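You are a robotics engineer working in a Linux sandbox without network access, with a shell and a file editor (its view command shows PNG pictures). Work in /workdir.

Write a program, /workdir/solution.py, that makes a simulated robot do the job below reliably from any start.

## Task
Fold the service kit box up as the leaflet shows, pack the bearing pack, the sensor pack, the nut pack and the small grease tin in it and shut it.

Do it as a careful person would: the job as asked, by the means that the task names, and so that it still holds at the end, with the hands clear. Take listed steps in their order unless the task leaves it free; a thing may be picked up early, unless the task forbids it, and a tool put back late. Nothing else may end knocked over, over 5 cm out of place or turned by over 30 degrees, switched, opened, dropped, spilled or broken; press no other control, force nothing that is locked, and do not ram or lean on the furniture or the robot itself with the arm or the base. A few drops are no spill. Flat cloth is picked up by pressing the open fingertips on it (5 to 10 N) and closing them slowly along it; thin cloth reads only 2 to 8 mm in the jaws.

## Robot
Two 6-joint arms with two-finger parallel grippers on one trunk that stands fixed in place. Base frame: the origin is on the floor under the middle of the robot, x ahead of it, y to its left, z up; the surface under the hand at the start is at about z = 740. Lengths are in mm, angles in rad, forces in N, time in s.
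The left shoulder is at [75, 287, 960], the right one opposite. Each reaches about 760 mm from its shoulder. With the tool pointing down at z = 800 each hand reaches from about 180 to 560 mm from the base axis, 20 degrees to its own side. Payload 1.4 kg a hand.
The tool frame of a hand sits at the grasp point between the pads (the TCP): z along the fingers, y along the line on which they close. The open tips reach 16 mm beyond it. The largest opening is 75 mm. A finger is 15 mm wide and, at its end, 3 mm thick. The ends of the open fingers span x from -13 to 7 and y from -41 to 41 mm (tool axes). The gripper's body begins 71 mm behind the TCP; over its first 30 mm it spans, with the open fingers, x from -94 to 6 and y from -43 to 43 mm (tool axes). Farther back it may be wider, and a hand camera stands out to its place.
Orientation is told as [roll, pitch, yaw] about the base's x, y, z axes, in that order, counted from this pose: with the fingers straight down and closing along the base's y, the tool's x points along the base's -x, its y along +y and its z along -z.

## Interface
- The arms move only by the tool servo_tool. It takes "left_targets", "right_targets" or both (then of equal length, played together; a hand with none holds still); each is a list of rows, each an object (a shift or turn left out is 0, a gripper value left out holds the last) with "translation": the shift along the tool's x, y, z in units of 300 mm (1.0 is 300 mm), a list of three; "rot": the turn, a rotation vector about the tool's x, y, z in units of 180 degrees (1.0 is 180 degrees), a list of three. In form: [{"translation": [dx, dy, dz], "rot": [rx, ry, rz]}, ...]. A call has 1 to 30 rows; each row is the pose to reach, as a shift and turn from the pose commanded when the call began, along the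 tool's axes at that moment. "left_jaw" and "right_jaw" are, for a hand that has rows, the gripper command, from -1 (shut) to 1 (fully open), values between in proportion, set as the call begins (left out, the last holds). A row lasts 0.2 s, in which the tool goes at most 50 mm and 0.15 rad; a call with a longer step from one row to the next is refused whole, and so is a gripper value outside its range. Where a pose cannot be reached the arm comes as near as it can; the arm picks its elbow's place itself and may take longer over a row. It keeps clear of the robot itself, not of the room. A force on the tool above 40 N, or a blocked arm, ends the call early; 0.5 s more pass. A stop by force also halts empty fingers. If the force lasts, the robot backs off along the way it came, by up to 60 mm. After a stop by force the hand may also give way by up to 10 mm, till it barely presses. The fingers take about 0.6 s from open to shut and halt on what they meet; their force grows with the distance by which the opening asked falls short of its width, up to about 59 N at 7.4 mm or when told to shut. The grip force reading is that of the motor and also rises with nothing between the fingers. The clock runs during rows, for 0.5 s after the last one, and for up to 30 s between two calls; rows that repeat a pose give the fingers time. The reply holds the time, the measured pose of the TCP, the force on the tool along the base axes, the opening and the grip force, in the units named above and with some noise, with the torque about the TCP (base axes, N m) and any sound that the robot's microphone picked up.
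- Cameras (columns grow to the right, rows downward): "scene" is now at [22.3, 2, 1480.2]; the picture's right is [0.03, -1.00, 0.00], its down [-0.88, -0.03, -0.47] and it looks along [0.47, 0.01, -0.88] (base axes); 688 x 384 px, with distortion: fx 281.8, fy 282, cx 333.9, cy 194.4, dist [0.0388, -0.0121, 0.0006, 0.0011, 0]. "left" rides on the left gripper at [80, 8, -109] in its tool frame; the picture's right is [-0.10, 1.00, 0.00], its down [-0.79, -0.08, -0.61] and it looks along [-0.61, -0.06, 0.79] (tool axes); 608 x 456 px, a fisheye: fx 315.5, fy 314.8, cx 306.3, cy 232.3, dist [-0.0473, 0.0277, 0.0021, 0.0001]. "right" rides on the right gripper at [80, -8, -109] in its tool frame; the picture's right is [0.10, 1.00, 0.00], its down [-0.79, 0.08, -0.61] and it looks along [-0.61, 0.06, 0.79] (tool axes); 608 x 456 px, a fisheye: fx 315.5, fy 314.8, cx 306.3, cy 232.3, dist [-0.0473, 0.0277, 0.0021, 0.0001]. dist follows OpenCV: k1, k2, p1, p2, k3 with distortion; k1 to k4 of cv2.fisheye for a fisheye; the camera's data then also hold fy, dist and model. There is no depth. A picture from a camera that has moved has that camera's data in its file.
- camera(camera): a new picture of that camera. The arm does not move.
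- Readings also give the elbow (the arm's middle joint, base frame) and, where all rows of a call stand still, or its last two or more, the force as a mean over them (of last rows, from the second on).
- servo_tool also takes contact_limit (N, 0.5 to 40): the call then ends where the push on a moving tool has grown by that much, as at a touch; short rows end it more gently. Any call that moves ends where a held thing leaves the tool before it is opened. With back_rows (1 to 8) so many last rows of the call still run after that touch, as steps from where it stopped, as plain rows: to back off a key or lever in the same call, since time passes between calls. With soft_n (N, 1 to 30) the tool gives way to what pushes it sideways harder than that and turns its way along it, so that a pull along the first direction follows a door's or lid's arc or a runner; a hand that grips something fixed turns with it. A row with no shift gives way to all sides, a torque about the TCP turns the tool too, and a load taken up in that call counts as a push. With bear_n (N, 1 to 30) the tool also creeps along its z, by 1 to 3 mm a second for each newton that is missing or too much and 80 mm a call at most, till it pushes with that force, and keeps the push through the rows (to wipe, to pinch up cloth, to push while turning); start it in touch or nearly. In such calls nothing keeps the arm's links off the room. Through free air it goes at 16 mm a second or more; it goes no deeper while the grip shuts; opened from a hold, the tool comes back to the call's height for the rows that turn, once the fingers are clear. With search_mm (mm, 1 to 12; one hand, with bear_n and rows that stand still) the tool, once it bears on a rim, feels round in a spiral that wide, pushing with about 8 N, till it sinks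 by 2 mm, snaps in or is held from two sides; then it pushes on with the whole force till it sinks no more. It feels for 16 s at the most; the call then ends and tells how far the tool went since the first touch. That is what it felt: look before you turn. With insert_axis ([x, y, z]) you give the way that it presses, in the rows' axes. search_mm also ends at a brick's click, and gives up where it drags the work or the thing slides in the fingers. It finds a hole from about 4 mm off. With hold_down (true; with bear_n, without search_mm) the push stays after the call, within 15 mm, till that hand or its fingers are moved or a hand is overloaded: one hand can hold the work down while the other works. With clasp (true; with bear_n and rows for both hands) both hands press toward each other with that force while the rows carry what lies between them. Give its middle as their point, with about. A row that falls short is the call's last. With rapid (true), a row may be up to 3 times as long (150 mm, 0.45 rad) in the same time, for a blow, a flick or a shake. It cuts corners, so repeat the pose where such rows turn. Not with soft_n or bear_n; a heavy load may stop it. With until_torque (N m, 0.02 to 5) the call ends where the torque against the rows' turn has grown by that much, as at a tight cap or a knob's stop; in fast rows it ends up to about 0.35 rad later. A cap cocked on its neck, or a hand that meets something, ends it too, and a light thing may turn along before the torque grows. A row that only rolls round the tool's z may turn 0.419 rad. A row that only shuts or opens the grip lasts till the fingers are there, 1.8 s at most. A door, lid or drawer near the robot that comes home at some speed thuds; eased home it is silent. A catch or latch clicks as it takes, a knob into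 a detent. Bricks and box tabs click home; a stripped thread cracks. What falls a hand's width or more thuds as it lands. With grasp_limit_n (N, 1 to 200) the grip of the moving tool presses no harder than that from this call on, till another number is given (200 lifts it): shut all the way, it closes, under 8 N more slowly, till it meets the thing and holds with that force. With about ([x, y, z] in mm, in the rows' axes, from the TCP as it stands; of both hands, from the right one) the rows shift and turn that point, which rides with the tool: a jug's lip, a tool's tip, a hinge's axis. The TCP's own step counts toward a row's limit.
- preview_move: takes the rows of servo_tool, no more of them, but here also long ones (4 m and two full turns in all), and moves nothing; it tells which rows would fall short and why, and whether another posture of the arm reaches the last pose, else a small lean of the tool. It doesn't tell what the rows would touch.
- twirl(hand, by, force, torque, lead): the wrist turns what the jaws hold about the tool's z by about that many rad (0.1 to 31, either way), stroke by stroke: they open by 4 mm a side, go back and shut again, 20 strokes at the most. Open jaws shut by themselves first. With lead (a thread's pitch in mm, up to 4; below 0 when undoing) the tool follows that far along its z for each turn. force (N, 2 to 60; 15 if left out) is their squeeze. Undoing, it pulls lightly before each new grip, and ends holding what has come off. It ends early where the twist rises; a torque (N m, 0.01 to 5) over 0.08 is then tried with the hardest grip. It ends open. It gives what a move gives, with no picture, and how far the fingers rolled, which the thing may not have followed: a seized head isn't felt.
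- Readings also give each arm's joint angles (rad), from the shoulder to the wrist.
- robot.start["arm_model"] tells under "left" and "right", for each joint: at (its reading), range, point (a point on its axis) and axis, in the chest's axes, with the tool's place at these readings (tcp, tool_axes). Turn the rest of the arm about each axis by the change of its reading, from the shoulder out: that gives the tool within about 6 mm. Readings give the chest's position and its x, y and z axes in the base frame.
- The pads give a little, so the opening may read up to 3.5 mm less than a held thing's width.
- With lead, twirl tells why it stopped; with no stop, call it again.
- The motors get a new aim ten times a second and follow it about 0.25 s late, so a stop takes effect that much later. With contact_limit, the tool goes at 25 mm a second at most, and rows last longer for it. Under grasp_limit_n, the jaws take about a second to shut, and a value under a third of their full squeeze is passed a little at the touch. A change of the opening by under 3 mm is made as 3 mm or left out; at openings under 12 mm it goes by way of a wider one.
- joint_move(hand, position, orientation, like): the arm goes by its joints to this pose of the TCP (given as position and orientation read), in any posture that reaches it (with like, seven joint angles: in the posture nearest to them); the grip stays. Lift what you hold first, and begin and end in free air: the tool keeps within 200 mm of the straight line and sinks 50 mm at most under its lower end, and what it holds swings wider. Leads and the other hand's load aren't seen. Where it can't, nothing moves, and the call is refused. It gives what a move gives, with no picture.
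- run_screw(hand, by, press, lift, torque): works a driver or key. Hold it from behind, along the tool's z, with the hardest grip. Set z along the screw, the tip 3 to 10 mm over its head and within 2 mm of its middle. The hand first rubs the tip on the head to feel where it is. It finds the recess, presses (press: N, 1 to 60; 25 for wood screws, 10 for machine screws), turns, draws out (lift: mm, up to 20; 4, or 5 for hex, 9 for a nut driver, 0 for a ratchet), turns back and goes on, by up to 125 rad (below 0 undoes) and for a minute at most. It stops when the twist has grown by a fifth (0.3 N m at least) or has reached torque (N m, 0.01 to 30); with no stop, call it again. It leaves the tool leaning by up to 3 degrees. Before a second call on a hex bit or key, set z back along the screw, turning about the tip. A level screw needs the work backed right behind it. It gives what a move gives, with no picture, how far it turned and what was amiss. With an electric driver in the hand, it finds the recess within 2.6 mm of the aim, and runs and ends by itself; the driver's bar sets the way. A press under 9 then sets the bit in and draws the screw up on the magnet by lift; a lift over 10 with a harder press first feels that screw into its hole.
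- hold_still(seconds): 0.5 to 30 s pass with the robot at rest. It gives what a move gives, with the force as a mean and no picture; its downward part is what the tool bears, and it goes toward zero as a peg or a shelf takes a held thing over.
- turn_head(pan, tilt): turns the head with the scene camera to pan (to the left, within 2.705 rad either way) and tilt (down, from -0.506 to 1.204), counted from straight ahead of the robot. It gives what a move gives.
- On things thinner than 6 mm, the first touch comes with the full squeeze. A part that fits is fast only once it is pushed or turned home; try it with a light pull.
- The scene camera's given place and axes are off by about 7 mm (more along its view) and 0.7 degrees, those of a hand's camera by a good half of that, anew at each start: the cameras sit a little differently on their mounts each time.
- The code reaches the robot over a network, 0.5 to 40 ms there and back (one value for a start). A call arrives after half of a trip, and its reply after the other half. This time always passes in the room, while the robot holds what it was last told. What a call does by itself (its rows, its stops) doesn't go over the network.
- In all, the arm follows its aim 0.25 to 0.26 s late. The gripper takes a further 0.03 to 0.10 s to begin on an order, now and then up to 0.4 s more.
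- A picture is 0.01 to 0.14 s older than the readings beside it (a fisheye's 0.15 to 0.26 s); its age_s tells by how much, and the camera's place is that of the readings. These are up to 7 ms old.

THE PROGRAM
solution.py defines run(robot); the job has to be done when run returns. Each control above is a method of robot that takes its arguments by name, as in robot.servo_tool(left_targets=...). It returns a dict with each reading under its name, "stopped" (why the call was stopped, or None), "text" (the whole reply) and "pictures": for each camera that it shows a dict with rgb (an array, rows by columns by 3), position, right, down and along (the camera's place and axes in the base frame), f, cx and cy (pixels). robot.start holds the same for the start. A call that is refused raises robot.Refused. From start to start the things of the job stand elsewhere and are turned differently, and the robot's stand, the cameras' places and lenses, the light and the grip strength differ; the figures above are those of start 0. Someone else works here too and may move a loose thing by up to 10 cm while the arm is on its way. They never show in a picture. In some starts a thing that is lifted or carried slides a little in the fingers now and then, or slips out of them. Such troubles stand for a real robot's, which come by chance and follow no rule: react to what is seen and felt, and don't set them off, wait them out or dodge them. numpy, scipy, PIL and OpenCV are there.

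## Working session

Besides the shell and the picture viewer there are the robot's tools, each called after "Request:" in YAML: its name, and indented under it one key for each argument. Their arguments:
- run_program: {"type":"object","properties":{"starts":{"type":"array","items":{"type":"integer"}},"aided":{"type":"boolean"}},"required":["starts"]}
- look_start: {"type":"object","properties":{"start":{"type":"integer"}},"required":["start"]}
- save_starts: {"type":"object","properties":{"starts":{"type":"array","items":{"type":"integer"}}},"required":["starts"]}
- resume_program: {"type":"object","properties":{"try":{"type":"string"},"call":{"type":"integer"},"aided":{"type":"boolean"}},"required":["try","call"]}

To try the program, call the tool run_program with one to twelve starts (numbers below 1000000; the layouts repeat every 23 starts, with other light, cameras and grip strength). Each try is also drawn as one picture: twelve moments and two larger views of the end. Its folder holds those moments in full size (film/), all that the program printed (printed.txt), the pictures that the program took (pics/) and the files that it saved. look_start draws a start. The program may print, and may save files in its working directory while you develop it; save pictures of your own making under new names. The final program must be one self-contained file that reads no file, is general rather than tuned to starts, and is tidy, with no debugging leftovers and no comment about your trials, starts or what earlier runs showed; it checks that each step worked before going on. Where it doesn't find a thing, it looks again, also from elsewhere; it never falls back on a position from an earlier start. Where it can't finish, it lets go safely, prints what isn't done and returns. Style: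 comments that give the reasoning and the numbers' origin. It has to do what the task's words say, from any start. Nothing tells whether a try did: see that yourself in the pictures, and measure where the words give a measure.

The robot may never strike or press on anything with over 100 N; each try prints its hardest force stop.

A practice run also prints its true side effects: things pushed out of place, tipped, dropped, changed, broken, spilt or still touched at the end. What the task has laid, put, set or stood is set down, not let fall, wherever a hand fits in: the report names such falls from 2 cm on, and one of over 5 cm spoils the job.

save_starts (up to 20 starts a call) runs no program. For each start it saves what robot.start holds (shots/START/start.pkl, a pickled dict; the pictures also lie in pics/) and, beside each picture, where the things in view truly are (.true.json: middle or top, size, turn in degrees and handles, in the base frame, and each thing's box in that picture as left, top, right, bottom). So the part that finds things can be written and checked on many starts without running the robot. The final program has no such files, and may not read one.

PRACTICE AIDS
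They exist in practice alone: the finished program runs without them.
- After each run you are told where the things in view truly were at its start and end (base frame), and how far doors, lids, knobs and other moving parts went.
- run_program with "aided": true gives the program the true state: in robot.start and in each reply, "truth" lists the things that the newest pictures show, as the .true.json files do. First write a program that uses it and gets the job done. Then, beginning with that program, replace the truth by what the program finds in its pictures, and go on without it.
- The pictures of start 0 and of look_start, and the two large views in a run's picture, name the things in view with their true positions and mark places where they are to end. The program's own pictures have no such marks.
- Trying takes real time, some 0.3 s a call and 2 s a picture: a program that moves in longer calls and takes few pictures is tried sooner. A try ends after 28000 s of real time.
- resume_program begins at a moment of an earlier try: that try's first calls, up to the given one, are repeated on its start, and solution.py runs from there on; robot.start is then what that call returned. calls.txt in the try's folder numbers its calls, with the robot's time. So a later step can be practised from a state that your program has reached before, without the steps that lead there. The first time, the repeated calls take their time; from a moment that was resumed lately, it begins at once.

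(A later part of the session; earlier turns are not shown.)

```bash
cd /workdir && cat src/f_fold.py
```

```text
# ---------------------------------------------------------------- the ways to fold

TORQUE = 1.25                      # N mm that a mm of crease resists with while it is being folded
SET = 0.58                         # the share of a fold that stays once it has been held for some seconds

# The creases' angles once the inner wall's tabs have clicked into the floor.
LOCKED = {"front": (90, 0), "top": (79, 0), "inner": (101, 0), **{name + end: (90, 0) for name in ("side", "front ear") for end in "+-"}}

# Where a hand may hold the blank down: panel, cost (the nearer to the floor the better), place in the flat blank.
HOLDING_SPOTS = [(name, cost, (x, y)) for name, cost, y in (("floor", 0, -35), ("floor", 0, 35), ("front", 2, -102), ("back", 2, 102),
                                                            ("inner", 6, -158), ("lid", 6, 170)) for x in (0, -50, 50)]
LID_SPOTS = [("lid", cost, (x, y)) for cost, y in ((0, 190), (3, 160)) for x in (0, -40, 40)]


def crease_length(name):
    panel = PANELS[name]
    p = apply(inverse(panel.crease), np.column_stack([panel.outline, np.zeros(len(panel.outline))]))
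    return np.ptp(p[p[:, 0] < 0.5, 1])


def across(elevation, sign, lean=0):
    """In a crease's frame: fingers that point at the crease from this elevation and close across it."""
    return axes((-cos(elevation), 0, -sin(elevation)), (0, sign, 0)) @ ry(np.radians(lean))


def against(key, way, box, names, opening=0):
    """Shift a key along `way` to where its fingers just touch these panels, coming from that way."""
    balls = place_balls(key.pose, hand_balls("left", opening)[:2 * len(FINGER)])
    shift = 60.0
    for _ in range(12):
        gap = box.gaps(balls + np.append(way * shift, 0))[among(names)].min()
        shift -= gap
        if gap < 0.3 or shift < -10:
            break
    return key.shifted(way * shift)


def flank_slope(R, outward):
    """By how many degrees the flank of the shut fingers that faces against `outward` looks upward."""
    near, far = (turn(frame(R=R), [(x, y, z) for x in (6, back) for y in (-thick, thick)]) for z, thick, back in ((16, 3, -6), (0, 5.3, -18)))
    run = (far @ outward).min() - (near @ outward).min()
    return np.degrees(np.arctan2(run, 16 * -R[2, 2]))


def polar(radius, angle):
    """A vector in a crease's frame."""
    return np.array([radius * cos(angle), 0, radius * sin(angle)])


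def stages(start, end, step):
    return np.linspace(start, end, int(abs(end - start) / step) + 2)


def push(box, name, along, R, effort=1.0, finger=0.0):
    """Fingers that push a panel round a level crease: by its edge while it is low, later on its face."""
    C, family = box.crease(name, along), [name] if name.startswith("side") else with_children(name)
    corners = apply(inverse(C), np.vstack([box.corners(other) for other in family if other == name or box.angles[other] < 50])) * (1, 0, 1)
    edge = turn(C, corners[np.linalg.norm(corners, axis=1).argmax()])
    span, out = np.linalg.norm(edge), unit(edge)
    normal, level = np.cross(C[:3, 1], out), np.cross(C[:3, 1], UP)
    rise = np.degrees(np.arctan2(out[2], out @ level)) % 360
    face = np.clip((rise - 60) / 30, 0, 1)
    radius = span - face * np.clip(0.3 * span, 17, 45)
    tip = C[:3, 3] + radius * out + (1 - face) * 17 * R[:, 2]
    # A fingertip that drags on the table would wedge: it keeps 7 mm above it, if the edge is high enough.
    tip[2] = max(tip[2], TABLE + np.clip(C[2, 3] + edge[2] - TABLE - 9, 3.5, 7))
    key = against(key_at(np.eye(4), tip, R, (0, finger, TIP)), level if rise < 90 else normal, box, family, 2 * abs(finger))
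    # Friction lifts the edge only while the fingers also push toward the crease.
    slant = np.clip(rise + flank_slope(R, level) + 15, 28, 90)
    lift = TORQUE * crease_length(name) / radius
    # Panels with a second crease would buckle there under the full push.
    inward = {"front": 3, "back": 1.5}.get(name, 6)
    force = -effort * lift * normal - (1 - face) * max(lift * cos(slant) / sin(slant), inward * cos(rise)) * out
    return Step(key.pushing(force), 2 * abs(finger), box, with_children(name) + ["table"], speed=25 if span < 120 else 45,
                steer=-normal if effort else None)


def push_plan(box, name, top, along, R, finger=0.0):
    start = box.angles[name]
    steps = [push(box.but({name: angle}), name, along, R, float(angle > start), finger) for angle in stages(start, top, 15)]
    beside = Step(steps[0].key.shifted(17 * box.crease(name)[:3, 0]), steps[0].opening, box, ["table"], exact=True)
    touch = Step(steps[0].key.pushing((0, 0, 0)), steps[0].opening, box, steps[0].touching, speed=25)
    return [drawn_out(beside, 50), beside, touch] + steps


class Work:
    """An operation on the box.

    Its options are pairs of a cost and the arguments of one way to plan it. `places` are where the box may be
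    put for it, the best first: y and yaw (degrees) at which the arms' reach and joint limits allow it.
    """
    spots, locked = HOLDING_SPOTS, False

    def __init__(self, name, places=()):
        self.name, self.places = name, places

    def __str__(self):
        return f"{type(self).__name__.lower()} of the {self.name}"

    def holds(self, eyes, box, steps, hand):
        """The options of the hand that holds the box down meanwhile, and the steps that it has to leave room for."""
        boxes = [step.box for step in steps[::max(len(steps) // 3, 1)] + steps[-1:]]
        return [(cost + extra, (spot, R, boxes)) for name, extra, spot in self.spots
                if all(later.lies_flat(name) for later in boxes) and on_map(eyes.from_edge, apply(box.base, [(*spot, 0)]))[0] > 20
                for cost, R in leanings(np.eye(4), (0.5, SIGN[hand], 0), 30)], steps[::2] + steps[-1:]

    def hold_plan(self, box, spot, R, boxes):
        """Shut fingertips pressing on a panel that lies on the table."""
        key = key_at(box.base, (*spot, CARD + 1), box.base[:3, :3].T @ R, force=(0, 0, -20))
        flat = [name for name in PANELS if boxes[0].lies_flat(name)] + ["table"]
        return ([Step(key.shifted(-65 * R[:, 2]), 0, box)] + [Step(key.shifted(z * UP), 0, box, flat) for z in (6, 2, -2)] +
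                [Step(key.pushing((0, 0, -10)), 0, box, flat, weighs=True)] + [Step(key, 0, later, flat) for later in boxes])

    def act(self, space, hand, steps):
        return space.perform(hand, steps)


class Pinch(Work):
    """Lift a panel that lies flat: one fingertip presses beside its crease, the other pinches its edge."""
    spots = None

    def length(self):
        return PANELS[self.name].length + (PANELS["inner"].length if self.name == "top" else 0)

    def options(self, eyes, box):
        reach, options = crease_length(self.name) / 2 - 30, []
        for along in (0, -reach, reach):
            crease, edge, beyond = on_map(eyes.from_edge, apply(box.crease(self.name, along), [(x, 0, 0) for x in (-5, self.length(), self.length() + 12)]))
            # The outer fingertip must not catch on the table's edge: it stands on the table, or the card overhangs.
            risk = 3 * max(8 - max(beyond, -edge), 0)
            options += [(abs(along) / 30 + risk + abs(lean) + (38 - top) * 1.5, (along, sign, lean, top)) for sign in (1, -1)
                        for lean in (0, -15, 15, -30, 30) for top in (38, 33, 28, 23) if crease > 10]
        return options

    def plan(self, box, along, sign, lean, top):
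        name = self.name
        C, start = box.crease(name, along), box.angles[name] + (box.angles["inner"] if name == "top" else 0)
        corner = -6 * np.sign(lean)
        lead = max(start, 0) + 4.5           # by this the panel is ahead of the line between the fingertips
        span = self.length() * cos(lead)
        weight = 26 if start < 8 else 20
        touching = ["table", PANELS[name].parent] + with_children(name)

        def step(z, tilt, opening, press=0, inward=0.0, **manner):
            inward *= np.clip((35 - tilt) / 20, 0, 1) * (1 if start < 8 else 0.6)
            key = key_at(C, (-5, 0, z), across(90 + tilt, sign, lean), (corner, -sign * opening / 2, TIP), (-inward * press, 0, -press))
            return Step(key, opening, box.but({name: tilt + lead}), touching, **manner)

        wide = span + 14
        steps = [step(40, -4.5, wide), step(7, -4.5, wide), step(0, -4.5, wide, 1, speed=12), step(0, -4.5, wide, 14, speed=12, weighs=True),
                 step(0, -4.5, wide, weight, speed=12), step(0, -4.5, wide, weight, 0.31, speed=12), step(0, -4.5, span + 2, weight, 0.31, grip=11)]
        steps += [step(0, tilt, span + 1, weight, 0.31, grip=11, spin=5) for tilt in np.linspace(-4.5, top, 4)[1:]]
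        steps[-1].hold = 8
        steps += [Step(steps[-1].key.pushing((0, 0, -press)), 75, steps[-1].box, touching) for press in (10, 0)]
        return steps + [drawn_out(steps[-1], 50, box)]

    def outcome(self, box):
        return {"inner" if self.name == "top" else self.name: (15, 10)}


class Sweep(Work):
    """Push a panel whose edge is off the table so far past its place that it stays there when it springs back."""
    TOPS = {"side": 150, "front": 90, "wing": 152, "back": 90}

    def __init__(self, name, places):
        super().__init__(name, places)
        self.top, self.spots = self.TOPS[name.rstrip("+-")], LID_SPOTS if name.startswith("wing") else HOLDING_SPOTS

    def options(self, eyes, box):
        reach = crease_length(self.name) / 2 - 25
        outward = box.crease(self.name)[:3, 0]
        return [(cost + abs(along) / 30 + max(-flank_slope(R, outward), 0), (along, R))
                for along in (0, -reach, reach) for cost, R in leanings(np.eye(4), -outward, 15)]

    def plan(self, box, along, R):
        steps = push_plan(box, self.name, self.top, along, R)
        steps[-1].hold = 10
        # The way back ends where the panel no longer follows.
        steps += [Step(step.key.pushing((0, 0, 0)), 0, step.box, step.touching) for step in steps[-2:2:-1]
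                  if step.box.angles[self.name] > SET * self.top - 15]
        return steps + [drawn_out(steps[-1], 55)]

    def outcome(self, box):
        return {"front": {"front": (42, 15), "inner": (30, 15)}, "back": {"back": (35, 12), "lid": (9, 10)}}.get(
            self.name, {self.name: (SET * self.top, 25)})


class Twist(Work):
    """Fingers that reach down along an ear's upright crease, hold the ear by its faces and turn it in."""

    def options(self, eyes, box):
        return [(abs(lean) / 2 + 2 * (150 - top) + i, (top, sign, lean, upright))
                for sign in (1, -1) for lean in (0, -12, 12, -24, 24) for top in (150, 142, 134) for i, upright in enumerate((89, 80))]

    def plan(self, box, top, sign, lean, upright):
        name, side = self.name, PANELS[self.name].parent
        start, held = box.angles[name], box.but({side: upright})
        down, radius = -np.sign(box.crease(name)[2, 1]), PANELS[name].length - (9 if sign > 0 else 16)

        def step(shape, angle, opening, **manner):
            R = held.crease(name, fold=angle)[:3, :3] @ axes((0, down, 0), (sign, 0, 0)) @ ry(np.radians(lean))
            key = key_at(np.eye(4), apply(shape.crease(name, fold=angle), (radius, down * 4, 0)), R)
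            return Step(key, opening, shape.but({name: angle}), [name], **manner)

        wide = 30 + abs(upright - box.angles[side]) / 2
        steps = [step(box, start, wide), step(held, start, wide)] + [step(held, angle, 3, grip=40) for angle in stages(start, top, 25)]
        steps[-1].hold = 12
        rest = min(SET * top, 90)
        steps += [step(held, rest, 3, grip=40), step(box, rest, 3, grip=40), step(box, rest, 24)]
        return [drawn_out(steps[0], 45)] + steps + [drawn_out(steps[-1], 45)]

    def outcome(self, box):
        return {self.name: (84, 25)}


class Roll(Work):
    """Open fingers astride the front wall: the leading one rolls the inner wall over, the other backs the front."""

    def options(self, eyes, box):
        return [(abs(along - 40) / 2, (along, sign)) for along in (40, 30, 50, 58) for sign in (1, -1)]

    def plan(self, box, along, sign):
        start, top, inner = (box.angles[name] for name in ("front", "top", "inner"))
        C, family = box.crease("front", sign * along), with_children("front")
        touching, wide = family + ["front ear+", "front ear-"], 52

        def on_wall(front, top, over):
            """The spot on the inner wall that the leading fingertip keeps to."""
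            return (polar(PANELS["front"].length, front) + polar(PANELS["top"].length, front + top) + polar(34, front + over) +
                    polar(CARD / 2, front + over - 90))

        def step(front, top, over, force, tilt=36, opening=wide):
            key = key_at(C, on_wall(front, top, over), across(90 - tilt, sign), (0, -sign * opening / 2, TIP), force)
            return Step(key, opening, box.but({"front": front, "top": top, "inner": over - top}), touching, speed=25)

        steps = []
        for angle in np.linspace(start, 90, 3):
            steps.append(step(angle, top, top + inner, polar(2.2 * (angle - start) / (90 - start + 1), angle + 90)))
            steps[-1].key = against(steps[-1].key, C[:3, 0], steps[-1].box, family, wide).pushing(steps[-1].key.force)
        steps = [Step(steps[0].key.shifted(turn(C, shift)), wide, box) for shift in ((30, 0, 40), (10, 0, 0))] + steps
        steps += [step(90, 12, over, polar(3.5, 180 + over)) for over in np.linspace(top + inner, 90, 4)[1:]]
        backing = np.array([CARD / 2, 0, 22])
        for top, over, press, squeeze in ((12, 100, 12, 0), (15, 120, 16, 4), (25, 140, 14, 7), (45, 160, 12, 8), (60, 180, 12, 9)):
            line = on_wall(90, top, over) - backing
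            tilt = np.clip(np.degrees(np.arctan2(line[2], -line[0])) - (over - 100) / 10, -5, 36)
            steps.append(step(90, top, over, (0, 0, -press), tilt, np.linalg.norm(line)))
            steps[-1].opening -= squeeze
        done = steps[-1].box.but({"top": 90, "inner": 90, "side+": 90, "side-": 90})

        def seat(lean, height, press, opening=10, grip=8):
            key = key_at(C, (-3.4, 0, height), across(90, sign, lean), (-6, 0, TIP))
            return Step(Key(key.pose, (0, 0, -press), (-85, 0, -71)), opening, done, touching + ["body", "side+", "side-"], speed=20, grip=grip)

        steps += [seat(0, 19, 0), seat(12, 9, 5), seat(24, 9, 10), seat(26, 9, 20), seat(20, 9, 0), seat(20, 9, 0, 26, None)]
        return steps + [seat(0, 75, 0, 26, None)]

    def act(self, space, hand, steps):
        arms, clicks = space.arms, space.arms.clicks
        space.perform(hand, steps[:8])
        for step in steps[8:13]:
            space.perform(hand, [step])
            space.eyes.note("roll", hand)  # DEV
            if arms.lag(hand)[2] < -20:
                raise Trouble("the inner wall has jammed")
        if not 6 < arms.opening(hand) < 17:
            raise Trouble("the two walls are not between the fingers")
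        if space.perform(hand, steps[13:-3]):
            for press in (25, 29, 33, 37, 41):
                if arms.clicks >= clicks + 2 or arms.opening(hand) < 5 or not arms.move(rest=4, **{hand: steps[-4].key.pushing((0, 0, -press))}):
                    break
                space.eyes.note(f"seat {press}", hand)  # DEV
        self.locked = arms.clicks > clicks
        return space.perform(hand, steps[-3:])

    def outcome(self, box):
        if not self.locked:
            return {"front": (55, 20), "top": (30, 10), "inner": (70, 25)}
        return LOCKED


class Bend(Work):
    """Fingers that hold the flap by its faces and turn it; the lid leans back as far as the wrist needs."""

    def options(self, eyes, box):
        return [((118 - top) * 2 + (50 - low) / 4 + abs(lean) / 3 + abs(along - 30) / 10, (top, low, along * sign, sign, lean))
                for top in (118, 110) for low in (45, 30, 15, 2) for along in (30, 0, 50) for sign in (1, -1) for lean in (0, -15, 15, -30)]

    def plan(self, box, top, low, along, sign, lean):
        back, start = box.angles["back"], box.angles["flap"]

        def step(share, angle, opening, **manner):
            shape = box.but({"back": back + share * min(low - back, 0), "flap": angle})
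            key = key_at(shape.crease("flap", along, angle), (14, 0, 0), across(0, sign, lean))
            return Step(key, opening, shape, ["flap", "lid"], **manner)

        steps = [step(0, start, 30)] + [step(share, start + share * (top - start), 3, grip=45) for share in np.linspace(0, 1, 6)]
        steps[-1].hold = 12
        steps += [step(0.6, SET * top, 3, grip=45), step(0.6, SET * top, 26)]
        return [drawn_out(steps[0], 50)] + steps + [drawn_out(steps[-1], 50)]

    def outcome(self, box):
        return {"back": (box.angles["back"] - 7, 6), "flap": (67, 15)}


def way_to(box, goal, share=1.0):
    """The box on its way to a place. It turns with its long lid on the robot's side, away from the leaflet."""
    start, end = (np.array([*T[:2, 3], (np.arctan2(T[1, 0], T[0, 0]) + np.pi / 2) % (2 * np.pi) - np.pi / 2]) for T in (box.base, goal))
    count = int(share * np.linalg.norm((end - start) * (1, 1, 200)) / 40) + 2
    return [box.but(base=on_table(*place)) for place in np.linspace(start, start + share * (end - start), count)]


class Drag(Work):
    """Fingers that take a standing wall by its faces and slide the box to a place, or a part of the way."""
    spots = None

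    def __init__(self, goal):
        super().__init__("box")
        self.goal = goal

    def options(self, eyes, box):
        return [(60 * (1 - share) + abs(lean) / 3 + abs(along) / 15, (name, along, sign, lean, share))
                for name in SIDES if box.angles[name] > 55 for along in (0, -40, 40) for sign in (1, -1)
                for lean in (0, -15, 15, -30, 30) for share in (1, 0.6, 0.3)]

    def plan(self, box, name, along, sign, lean, share):
        # Leant inward a little, a loose wall keeps the floor on the table.
        angle = box.angles[name]
        held = np.clip(90, angle, angle + 5)

        def step(shape, angle, opening, lift=0, **manner):
            key = key_at(shape.crease(name, along, angle), (PANELS[name].length - 22, 0, 0), across(0, sign, lean))
            return Step(key.shifted(lift * UP), opening, shape, [name], **manner)

        way = way_to(box, self.goal, share)
        steps = [step(box, angle, 34), step(box, angle, 3, grip=25)] + [step(shape, held, 3, 2, grip=25, spin=20) for shape in way]
        steps += [step(way[-1], angle, 3, grip=25, spin=20, exact=True), step(way[-1], angle, 26)]
        return [drawn_out(steps[0], 50)] + steps + [drawn_out(steps[-1], 50)]

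    def outcome(self, box):
        return {}


class Shut(Work):
    """Open fingers: the leading one pushes the lid over, and the other comes to stand behind the back wall."""
    LATE = 8                       # so many of its last steps come after the other hand has left the front wall

    def options(self, eyes, box):
        return [(abs(lean) / 3, (sign, lean)) for sign in (1, -1) for lean in (0, -12, 12, -24, 24)]

    def plan(self, box, sign, lean):
        upright, half = box.but({"back": 90}), 35
        C = box.crease("back")

        def tilted(tilt):
            return C[:3, :3] @ across(90 - tilt, sign, lean)

        def step(angle, tilt=None, press=0.0):
            shape = upright.but({"lid": angle, "flap": box.angles["flap"] if angle < 66 else 100})
            lid = shape.crease("lid", fold=angle)
            point, radius = (-6 * np.sign(lean), -sign * half, TIP), 55
            if tilt is None:
                # The rear fingertip stays 2 mm behind the wall and 18 mm under the hinge.
                rear = apply(inverse(lid), apply(shape.crease("lid"), (-18, 0, -CARD / 2 - 2)))
                radius = rear[0] + np.sqrt(4 * half ** 2 - (rear[2] + CARD / 2) ** 2)
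                tilt = 90 - angle + np.degrees(np.arcsin((rear[2] + CARD / 2) / (2 * half)))
            key = key_at(np.eye(4), apply(lid, (radius, 0, -CARD / 2)), tilted(tilt), point, press * lid[:3, 2])
            return Step(key, 2 * half, shape, ["lid", "back"], speed=35, exact=not press)

        steps = push_plan(box, "back", 90, 0, tilted(32), -sign * half)
        steps += [push(upright.but({"lid": max(box.angles["lid"], 15)}), "lid", 0, tilted(32), 1.0, -sign * half)]
        steps += [step(30, 32), step(45, 36), step(58), step(69), step(73), step(77), step(83), step(90), step(90, press=8), step(90)]
        return steps + [drawn_out(steps[-1], 100)]

    def holds(self, eyes, box, steps, hand):
        steps = steps[:-self.LATE][-3:]
        return [(abs(lean) / 2 + abs(along) / 10 + abs(elevation - 42), (along, sign, lean, elevation, [step.box for step in steps[1:]]))
                for along in (0, -30, 30) for sign in (1, -1) for lean in (0, -15, 15) for elevation in (42, 35)], steps

    def hold_plan(self, box, along, sign, lean, elevation, boxes):
        """Slightly open fingers astride the front wall's upper edge: one presses on its top, one backs its face."""
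        C, touching, half = box.crease("front", along), with_children("front"), 5
        key = key_at(C, (2 - 2 * half * sin(elevation), 0, 53), across(elevation, sign, lean), (-6 * np.sign(lean), -sign * half, TIP))
        beside, above = (Step(key.shifted(turn(C, shift)), 2 * half, box, touching, speed=25) for shift in ((10, 0, 4), (0, 0, 3)))
        return [drawn_out(beside, 45), beside, above] + [Step(key.pushing((0, 0, -12)), 2 * half, later, touching, speed=25) for later in boxes]

    def tuck_plan(self, box, along, sign, lean):
        """Shut fingertips on the flap's face draw the lid down, and bend the flap in before it meets the front wall."""
        back, start = box.angles["back"], box.angles["flap"]
        high = 180 - back - box.angles["lid"]

        def step(slope, angle, dip, radius=30):
            shape = box.but({"back": 89, "lid": 91 - slope, "flap": angle}) if angle > start else box
            F = shape.crease("flap", along, angle)
            R = box.crease("front")[:3, :3] @ across(dip, sign, lean)
            key = against(key_at(np.eye(4), apply(F, (radius, 0, 0)), R), -F[:3, 2], shape, ["flap"])
            return Step(key, 0, shape, ["flap", "lid"] + with_children("front"), speed=20, exact=True)

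        steps = [step(high, start, 42), step(high, 85, 38), step(high, 104, 34), step(21, 104, 34), step(17, 104, 34), step(13, 102, 34, 27)]
        away = Step(steps[-1].key.shifted(turn(box.base, (0, -22, 6))), 0, steps[-1].box, ["flap"])
        return [drawn_out(steps[0], 50), drawn_out(steps[0], 10)] + steps + [away, drawn_out(away, 50)]

    def act(self, space, hand, steps):
        arms, eyes, other = space.arms, space.eyes, OTHER[hand]
        early, late = steps[:-self.LATE], steps[-self.LATE:]
        space.perform(hand, early)
        space.withdraw(other)
        eyes.expect({"back": (90, 3), "lid": (58, 6), "flap": (eyes.box.angles["flap"], 6)})
        eyes.glance(other)
        options = [(abs(lean) / 2 + abs(along) / 10, (along, sign, lean)) for along in (0, -20, 20) for sign in (1, -1) for lean in (0, -15, 15)]
        choice = space.choose(other, options, partial(self.tuck_plan, eyes.box), space.swept(hand, early[-1:] + late[:3]))
        if choice is None:
            raise Trouble("the flap cannot be reached")
        tuck = space.approach(other, self.tuck_plan, choice[1])
        space.perform(other, tuck[:5])
        for lid, finger in zip(late[:3], tuck[5:8]):
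            arms.move(20, **{hand: lid.key, other: finger.key})
            arms.settle(hand)
            arms.settle(other)
            eyes.note("in", other)  # DEV
        space.perform(hand, late[3:4])
        space.perform(other, tuck[-2:])
        eyes.expect({"lid": (83, 4), "flap": (90, 20)})
        eyes.glance(other)
        if eyes.box.angles["flap"] < 75:
            raise Trouble("the flap has missed the box")
        return space.perform(hand, late[4:])

    def outcome(self, box):
        return {"back": (89, 5), "lid": (92, 12), "flap": (88, 8)}
```

```bash
cd /workdir && cat src/g_job.py
```

```text
# ---------------------------------------------------------------- the job

# Where the box may be put for a work: y and yaw (degrees), the best first. Worked out from the arms' reach and
# joint limits, so that one place serves as many works in a row as can be.
FAR_SIDE = [(120, 25), (160, 20), (60, 35), (160, 35), (60, -35)]
FRONT = [(55, -12), (45, -22), (20, -10), (20, -22), (65, -24), (0, 0), (60, -34), (-20, -10)]
FAR_WING = [(30, 20), (0, 28), (60, 28), (0, 10), (30, 38)]
NEAR_WING = [(20, -10), (0, 0), (0, -20), (40, 10)]
LID = [(30, 10), (30, 20), (0, 0), (80, 0), (30, -15)]
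ENOUGH = 5                         # the merit from which a work is done where the box lies


class Job:
    def __init__(self, robot):
        self.robot, self.eyes = robot, Eyes(robot)
        self.arms = self.eyes.arms
        self.space = Space(self.arms, self.eyes)
        self.surveyed, self.locked, self.attempts = False, False, Counter()

    def count(self, what, most):
        self.attempts[what] += 1
        if self.attempts[what] > most:
            raise Defeat(f"the {what} has not worked")

    def clear_view(self):
        for hand in HANDS:
            self.space.park(hand)

    def find_blank(self):
        self.clear_view()
        for pan, tilt in ((0.12, 1.1), (0.4, 1.0), (-0.3, 1.0), (0.1, 0.8)):
            self.arms.take(self.robot.turn_head(pan=pan, tilt=tilt))
            if self.eyes.survey():
                break
        else:
            raise Defeat("the flat box is not to be seen")
        # Two views from each hand teach the filter most of that arm's errors.
        for hand in HANDS:
            for wanted in ((0.4, 0, -1), (-0.3, 0.5 * SIGN[hand], -1)):
                if self.space.view(hand, self.eyes.box.base[:3, 3], wanted):
                    self.eyes.glance(hand)
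            self.space.park(hand)
        self.eyes.map_table(self.eyes.glance("scene"))
        self.surveyed = True

    def find_item(self, item):
        """Look for an item with the head, and then with the hands: where it was, and all over the table."""
        eyes, last, item.pose = self.eyes, item.pose, None
        self.clear_view()
        if eyes.find_items(eyes.glance("scene"), [item]):
            return
        spots = [last[:3, 3]] if last is not None else []
        spots += [eyes.box.base[:3, 3]] * self.locked + [(x, y, TABLE) for y in (-120, -330, 100, 330) for x in (380, 600)]
        for spot in spots:
            hand = "right" if spot[1] < 50 else "left"
            if self.space.view(hand, np.array(spot), (0.3, 0, -1)) and eyes.find_items(eyes.glance(hand), [item]):
                return
        raise Defeat(f"the {item.name} is not to be found")

    def inspect(self, *cameras):
        """Look at the box till its place and the angles of the creases last worked on are clear."""
        eyes = self.eyes
        for camera in cameras:
            eyes.glance(camera)
        if eyes.doubts or eyes.lost:
            eyes.glance("scene")
        for turn_number in range(4):
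            if eyes.lost:
                self.clear_view()
                eyes.glance("scene")
            if not eyes.doubts and not eyes.lost:
                return
            C = eyes.box.crease(next(iter(eyes.doubts), "front"))
            hand = OTHER[cameras[-1]] if turn_number % 2 else cameras[-1]
            way = C[:3, 1] * np.sign(C[:3, 1] @ (C[:3, 3] - shoulder(hand))) * (1, 1, 0)
            if self.space.view(hand, C[:3, 3], (way if turn_number < 2 else -0.3 * way) - UP):
                eyes.glance(hand)
        eyes.doubts.clear()

    def assign(self, work, box, at_least=-np.inf):
        """How a work is best done: merit, hand, its arguments, and those of the other hand's hold; None if it cannot be."""
        space, plan = self.space, partial(work.plan, box)
        # A work that has failed is tried in another of the good ways.
        spread = 12 * (self.attempts[str(work)] > 0 and not isinstance(work, Drag))
        options = dict.fromkeys(HANDS, [(cost + space.chance.uniform(0, spread), arguments) for cost, arguments in work.options(self.eyes, box)])
        choices = {hand: space.choose(hand, options[hand], plan, None, at_least) for hand in HANDS}
        for _ in range(8):
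            hand = max(HANDS, key=lambda hand: choices[hand][2] if choices[hand] else -np.inf)
            if choices[hand] is None:
                break
            steps, arguments, merit = choices[hand]
            if work.spots is None:
                return merit, hand, arguments, None
            holds, meanwhile = work.holds(self.eyes, box, steps, OTHER[hand])
            hold = space.choose(OTHER[hand], holds, partial(work.hold_plan, box), space.swept(hand, meanwhile))
            if hold is not None:
                return merit, hand, arguments, hold[1]
            options[hand] = [option for option in options[hand] if option[1] is not arguments]
            choices[hand] = space.choose(hand, options[hand], plan, None, at_least)
        return None

    def carry_out(self, work, merit, hand, arguments, hold):
        space, eyes, other = self.space, self.eyes, OTHER[hand]
        print(f"== {work}: {hand} {merit:.0f}", [(a if isinstance(a, str) else round(a)) if np.isscalar(a) else a[:, 2].round(1).tolist() for a in arguments], hold and hold[0], f"call {self.robot.n}")  # DEV
        self.count(str(work), 24 if isinstance(work, Drag) else 8)
        before, begun = eyes.box, False
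        try:
            if hold is None:
                space.make_room(hand, work.plan(before, *arguments))
            else:
                space.make_room(other, work.hold_plan(before, *hold))
                space.perform(other, space.approach(other, work.hold_plan, hold))
            steps, begun = space.approach(hand, work.plan, arguments), True
            if not work.act(space, hand, steps):
                raise Trouble("the hand was stopped")
        except Trouble as trouble:
            print(f"{work}: {trouble}")
            space.withdraw(hand)
        if hold is not None:
            space.withdraw(other)
        if begun:
            eyes.expect(work.outcome(before), steps[-1].box.base if isinstance(work, Drag) else None)
        self.locked = self.locked or work.locked
        self.inspect(*((hand,) if hold is None else (other, hand)))

    def place_for(self, work):
        """The place where the box should be put for this work."""
        eyes, best = self.eyes, None
        items, eyes.items = eyes.items, {}                 # those in the way will be moved
        for y, yaw in work.places:
            # As near to the robot as the table allows, but the arms are cramped nearer than x = 405.
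            x = next(x for x in range(405, 600, 5) if on_map(eyes.from_edge, [(x, y)])[0] > 100 or x > 590)
            goal = on_table(x, y, np.radians(yaw))
            gaps = [on_map(eyes.to_leaflet, np.argwhere(footprint(box)) * CELL + MAP_CORNER).min() for box in way_to(eyes.box, goal)]
            choice = min(gaps) >= min(gaps[0] - 4, 5) and self.assign(work, eyes.box.but(base=goal), best[0] if best else -np.inf)
            if choice:
                best = choice[0], goal
                if choice[0] > 2 * ENOUGH:
                    break
        eyes.items = items
        return best

    def move_box(self, goal):
        eyes = self.eyes
        taken = np.any([footprint(box) for box in way_to(eyes.box, goal)], 0)
        if not self.locked:
            # The flat front's corners, 203 mm from the floor's middle, will swing about all the places in FRONT.
            taken |= np.hypot(MAP[..., 0] - goal[0, 3], np.minimum(MAP[..., 1] - FRONT[0][0], 0)) < 203
        room = distance_to(taken) - 20
        for item in eyes.items.values():
            if item.pose is None:
                self.find_item(item)
        for item in sorted(eyes.items.values(), key=lambda item: item.pose[1, 3]):
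            while not item.packed and on_map(room, apply(item.pose, item.rim(0))).min() < -8:
                self.put_aside(item, room)
        for _ in range(4):
            drag = Drag(goal)
            choice = self.assign(drag, eyes.box)
            if choice is None:
                raise Defeat("the box cannot be moved to where the arms reach it")
            self.carry_out(drag, *choice)
            shift, angle = separation(goal, eyes.box.base)
            if shift < 12 and angle < 0.08:
                return

    def advance(self, works):
        """Do the one of these works that suits best as the box lies, or else move the box for the first."""
        choices = [(self.assign(work, self.eyes.box), work) for work in works]
        choice, work = max(choices, key=lambda entry: entry[0][0] if entry[0] else -np.inf)
        if (choice is None or choice[0] < ENOUGH) and max(self.eyes.box.angles[side] for side in SIDES) > 55:
            place = self.place_for(works[0])
            if place is not None and (choice is None or place[0] > choice[0] + ENOUGH):
                self.count(f"placing for the {works[0]}", 4)
                return self.move_box(place[1])
        if choice is None:
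            raise Defeat(f"the arms have no way to do the {works[0]}")
        self.carry_out(work, *choice)

    def folds_left(self):
        """The works that may come next, by the leaflet's steps and the angles that the creases have kept."""
        angle = self.eyes.box.angles

        def upright(name, least, places):
            # At 17 degrees an edge is well enough off the table for a finger to push it; 12 may do.
            if angle[name] < (17 if self.attempts[str(Pinch(name))] < 2 else 12):
                return [Pinch(name, places)]
            return [] if angle[name] >= least else [Sweep(name, places)]

        if not self.locked:
            # The ears of a side that leans out by 15 degrees stand so high that the inner wall jams on them.
            sides = [work for end in "+-" if max(angle["front ear" + end], angle["back ear" + end]) < 30
                     for work in upright("side" + end, 77, FAR_SIDE)]
            back, front = ([Twist(name, places) for name in (ear + "+", ear + "-") if angle[name] < 70]
                           for ear, places in (("back ear", FAR_SIDE), ("front ear", FRONT)))
            # The inner wall's edge is got off the table before the front ears stand in the gripper's way.
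            edge = [Pinch("top", FRONT)] * int(angle["front"] + angle["top"] + angle["inner"] < 15)
            return sides or back + (edge or front) or [Roll("inner wall", FRONT) if angle["front"] > 27 else Sweep("front", FRONT)]
        if angle["back"] < 15:
            # The wings and the flap can only be got off the table while the lid still lies on it.
            return (upright("wing-", 75, NEAR_WING) + upright("flap", 13, LID) + upright("wing+", 75, FAR_WING)) or [Sweep("back", LID)]
        return [Bend("flap", LID)] if angle["flap"] < 55 else []

    def choose_carry(self, item, goals):
        """The best hand, grasp and goal for moving an item; None if there are none."""
        space, box, best = self.space, self.eyes.box, (-np.inf, None)
        pose, item.pose = item.pose, None                  # it is no obstacle to the fingers that take it
        for hand in HANDS:
            picks = [(space.ease(hand, pick_plan(box, pose, *grasp)), cost, grasp) for cost, grasp in grasps(item)]
            for ease, cost, grasp in sorted((pick for pick in picks if pick[0] is not None), key=lambda pick: pick[1] - pick[0])[:8]:
                if ease - cost > best[0]:
                    put = space.choose(hand, [(extra + cost, (goal,)) for extra, goal in goals], partial(put_plan, box, pose, *grasp), None, best[0])
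                    if put is not None:
                        best = min(put[2], ease - cost), (hand, grasp, put[1][0])
        item.pose = pose
        return best[1]

    def sight(self, item, hand, steps):
        """Go to where these steps begin and look at an item from there; True if it still lies about where it did."""
        before = item.pose
        self.space.make_room(hand, steps)
        self.space.travel(hand, steps[0].key.pose, 75)
        self.follow(item, hand)
        item.pose = item.turned_like(before)
        shift, angle = separation(before, item.pose)
        return shift < 25 and angle < 0.35 and np.allclose(self.arms.key[hand].pose, steps[0].key.pose, atol=5)

    def follow(self, item, hand):
        if not self.eyes.find_items(self.eyes.glance(hand), [item], 150):
            self.find_item(item)

    def carry(self, item, goals):
        """Try to take an item to the best of these places; False if none is within reach as it lies."""
        space, eyes, arms = self.space, self.eyes, self.arms
        choice = self.choose_carry(item, goals)
        if choice is None:
            return False
        self.count(f"carrying of the {item.name}", 10)
        hand, grasp, goal = choice
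        print(f"== carry {item.name}: {hand} z {grasp[0].pose[:3, 2].round(2)} {item.pose[:2, 3]} -> {goal[:3, 3]} call {self.robot.n}")  # DEV
        try:
            if not self.sight(item, hand, pick_plan(eyes.box, item.pose, *grasp) + put_plan(eyes.box, item.pose, *grasp, goal)):
                return True
            arms.carrying = space.perform(hand, pick_plan(eyes.box, item.pose, *grasp))
            eyes.note("grasp", hand)  # DEV
            if not arms.carrying or abs(arms.opening(hand) - grasp[1]) > 7 or not space.perform(hand, put_plan(eyes.box, item.pose, *grasp, goal)):
                raise Trouble("it is not held")
            item.pose = goal
        except Trouble as trouble:
            print(f"{item.name}: {trouble}")
            space.withdraw(hand, 90)
        arms.carrying = False
        self.follow(item, hand)
        return True

    def rake(self, item):
        """Draw an item nearer that lies too far away to be grasped."""
        space, eyes = self.space, self.eyes
        self.count(f"fetching of the {item.name}", 14)
        options = {hand: rakes(item, eyes, hand) for hand in HANDS}
        pose, item.pose = item.pose, None                  # it is no obstacle to the fingers that draw it
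        choices = [(space.choose(hand, options[hand], partial(rake_plan, eyes.box, pose)), hand) for hand in HANDS]
        item.pose = pose
        choice, hand = max(choices, key=lambda entry: entry[0][2] if entry[0] else -np.inf)
        if choice is None:
            raise Defeat(f"the {item.name} is out of reach")
        print(f"== rake {item.name}: {hand} {choice[2]:.0f} {choice[1][0].T[[0, 2]].round(2).tolist()} {item.pose[:2, 3]} by {choice[1][1]} call {self.robot.n}")  # DEV
        if self.sight(item, hand, choice[0]):
            space.perform(hand, rake_plan(eyes.box, item.pose, *choice[1]))
            self.follow(item, hand)

    def put_aside(self, item, room):
        if not self.carry(item, spare_places(item, self.eyes, room)):
            self.rake(item)

    def pack(self, item):
        if item.pose is None:
            self.find_item(item)
        elif not self.carry(item, slots(item, self.eyes)):
            # A grasp that reaches far is too slanted for the box: the item is brought nearer first.
            self.put_aside(item, distance_to(footprint(self.eyes.box)) - 40)

    def is_shut(self):
        angle = self.eyes.box.angles
        return angle["back"] > 80 and angle["back"] + angle["lid"] > 174 and angle["flap"] > 75

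    def next_step(self):
        """Do the next thing that the scene calls for; False when there is none left."""
        loose = [self.eyes.items[name] for name in SLOTS if not self.eyes.items[name].packed]
        if not self.surveyed:
            self.find_blank()
        elif self.is_shut() and not loose:
            self.clear_view()
            return False
        elif self.folds_left():
            self.advance(self.folds_left())
        elif loose:
            self.pack(loose[0])
        else:
            self.advance([Shut("lid", LID)])
        return True

    def let_go(self):
        for hand in HANDS:
            with suppress(Trouble):
                self.space.withdraw(hand)
        self.arms.carrying = False

    def undone(self):
        tasks = ["folding the box"] * (not self.locked or bool(self.folds_left()))
        tasks += [f"packing the {name}" for name, item in self.eyes.items.items() if not item.packed]
        return tasks + ["shutting the lid"] * (not self.is_shut())

    def run(self):
        while True:
            try:
                if not self.next_step():
                    return
            except Trouble as trouble:
                # Trouble between two works, on an arm's way: both hands back off before the next try.
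                print(trouble)
                self.count("moving of the arms", 15)
                self.let_go()


def run(robot):
    job = Job(robot)
    try:
        job.run()
        print("The box is folded, packed and shut.")
    except Defeat as defeat:
        job.let_go()
        with suppress(Trouble):
            job.clear_view()
        print(f"Stopped, as {defeat}. Not done: {', '.join(job.undone()) or 'parking the arms'}.")
```

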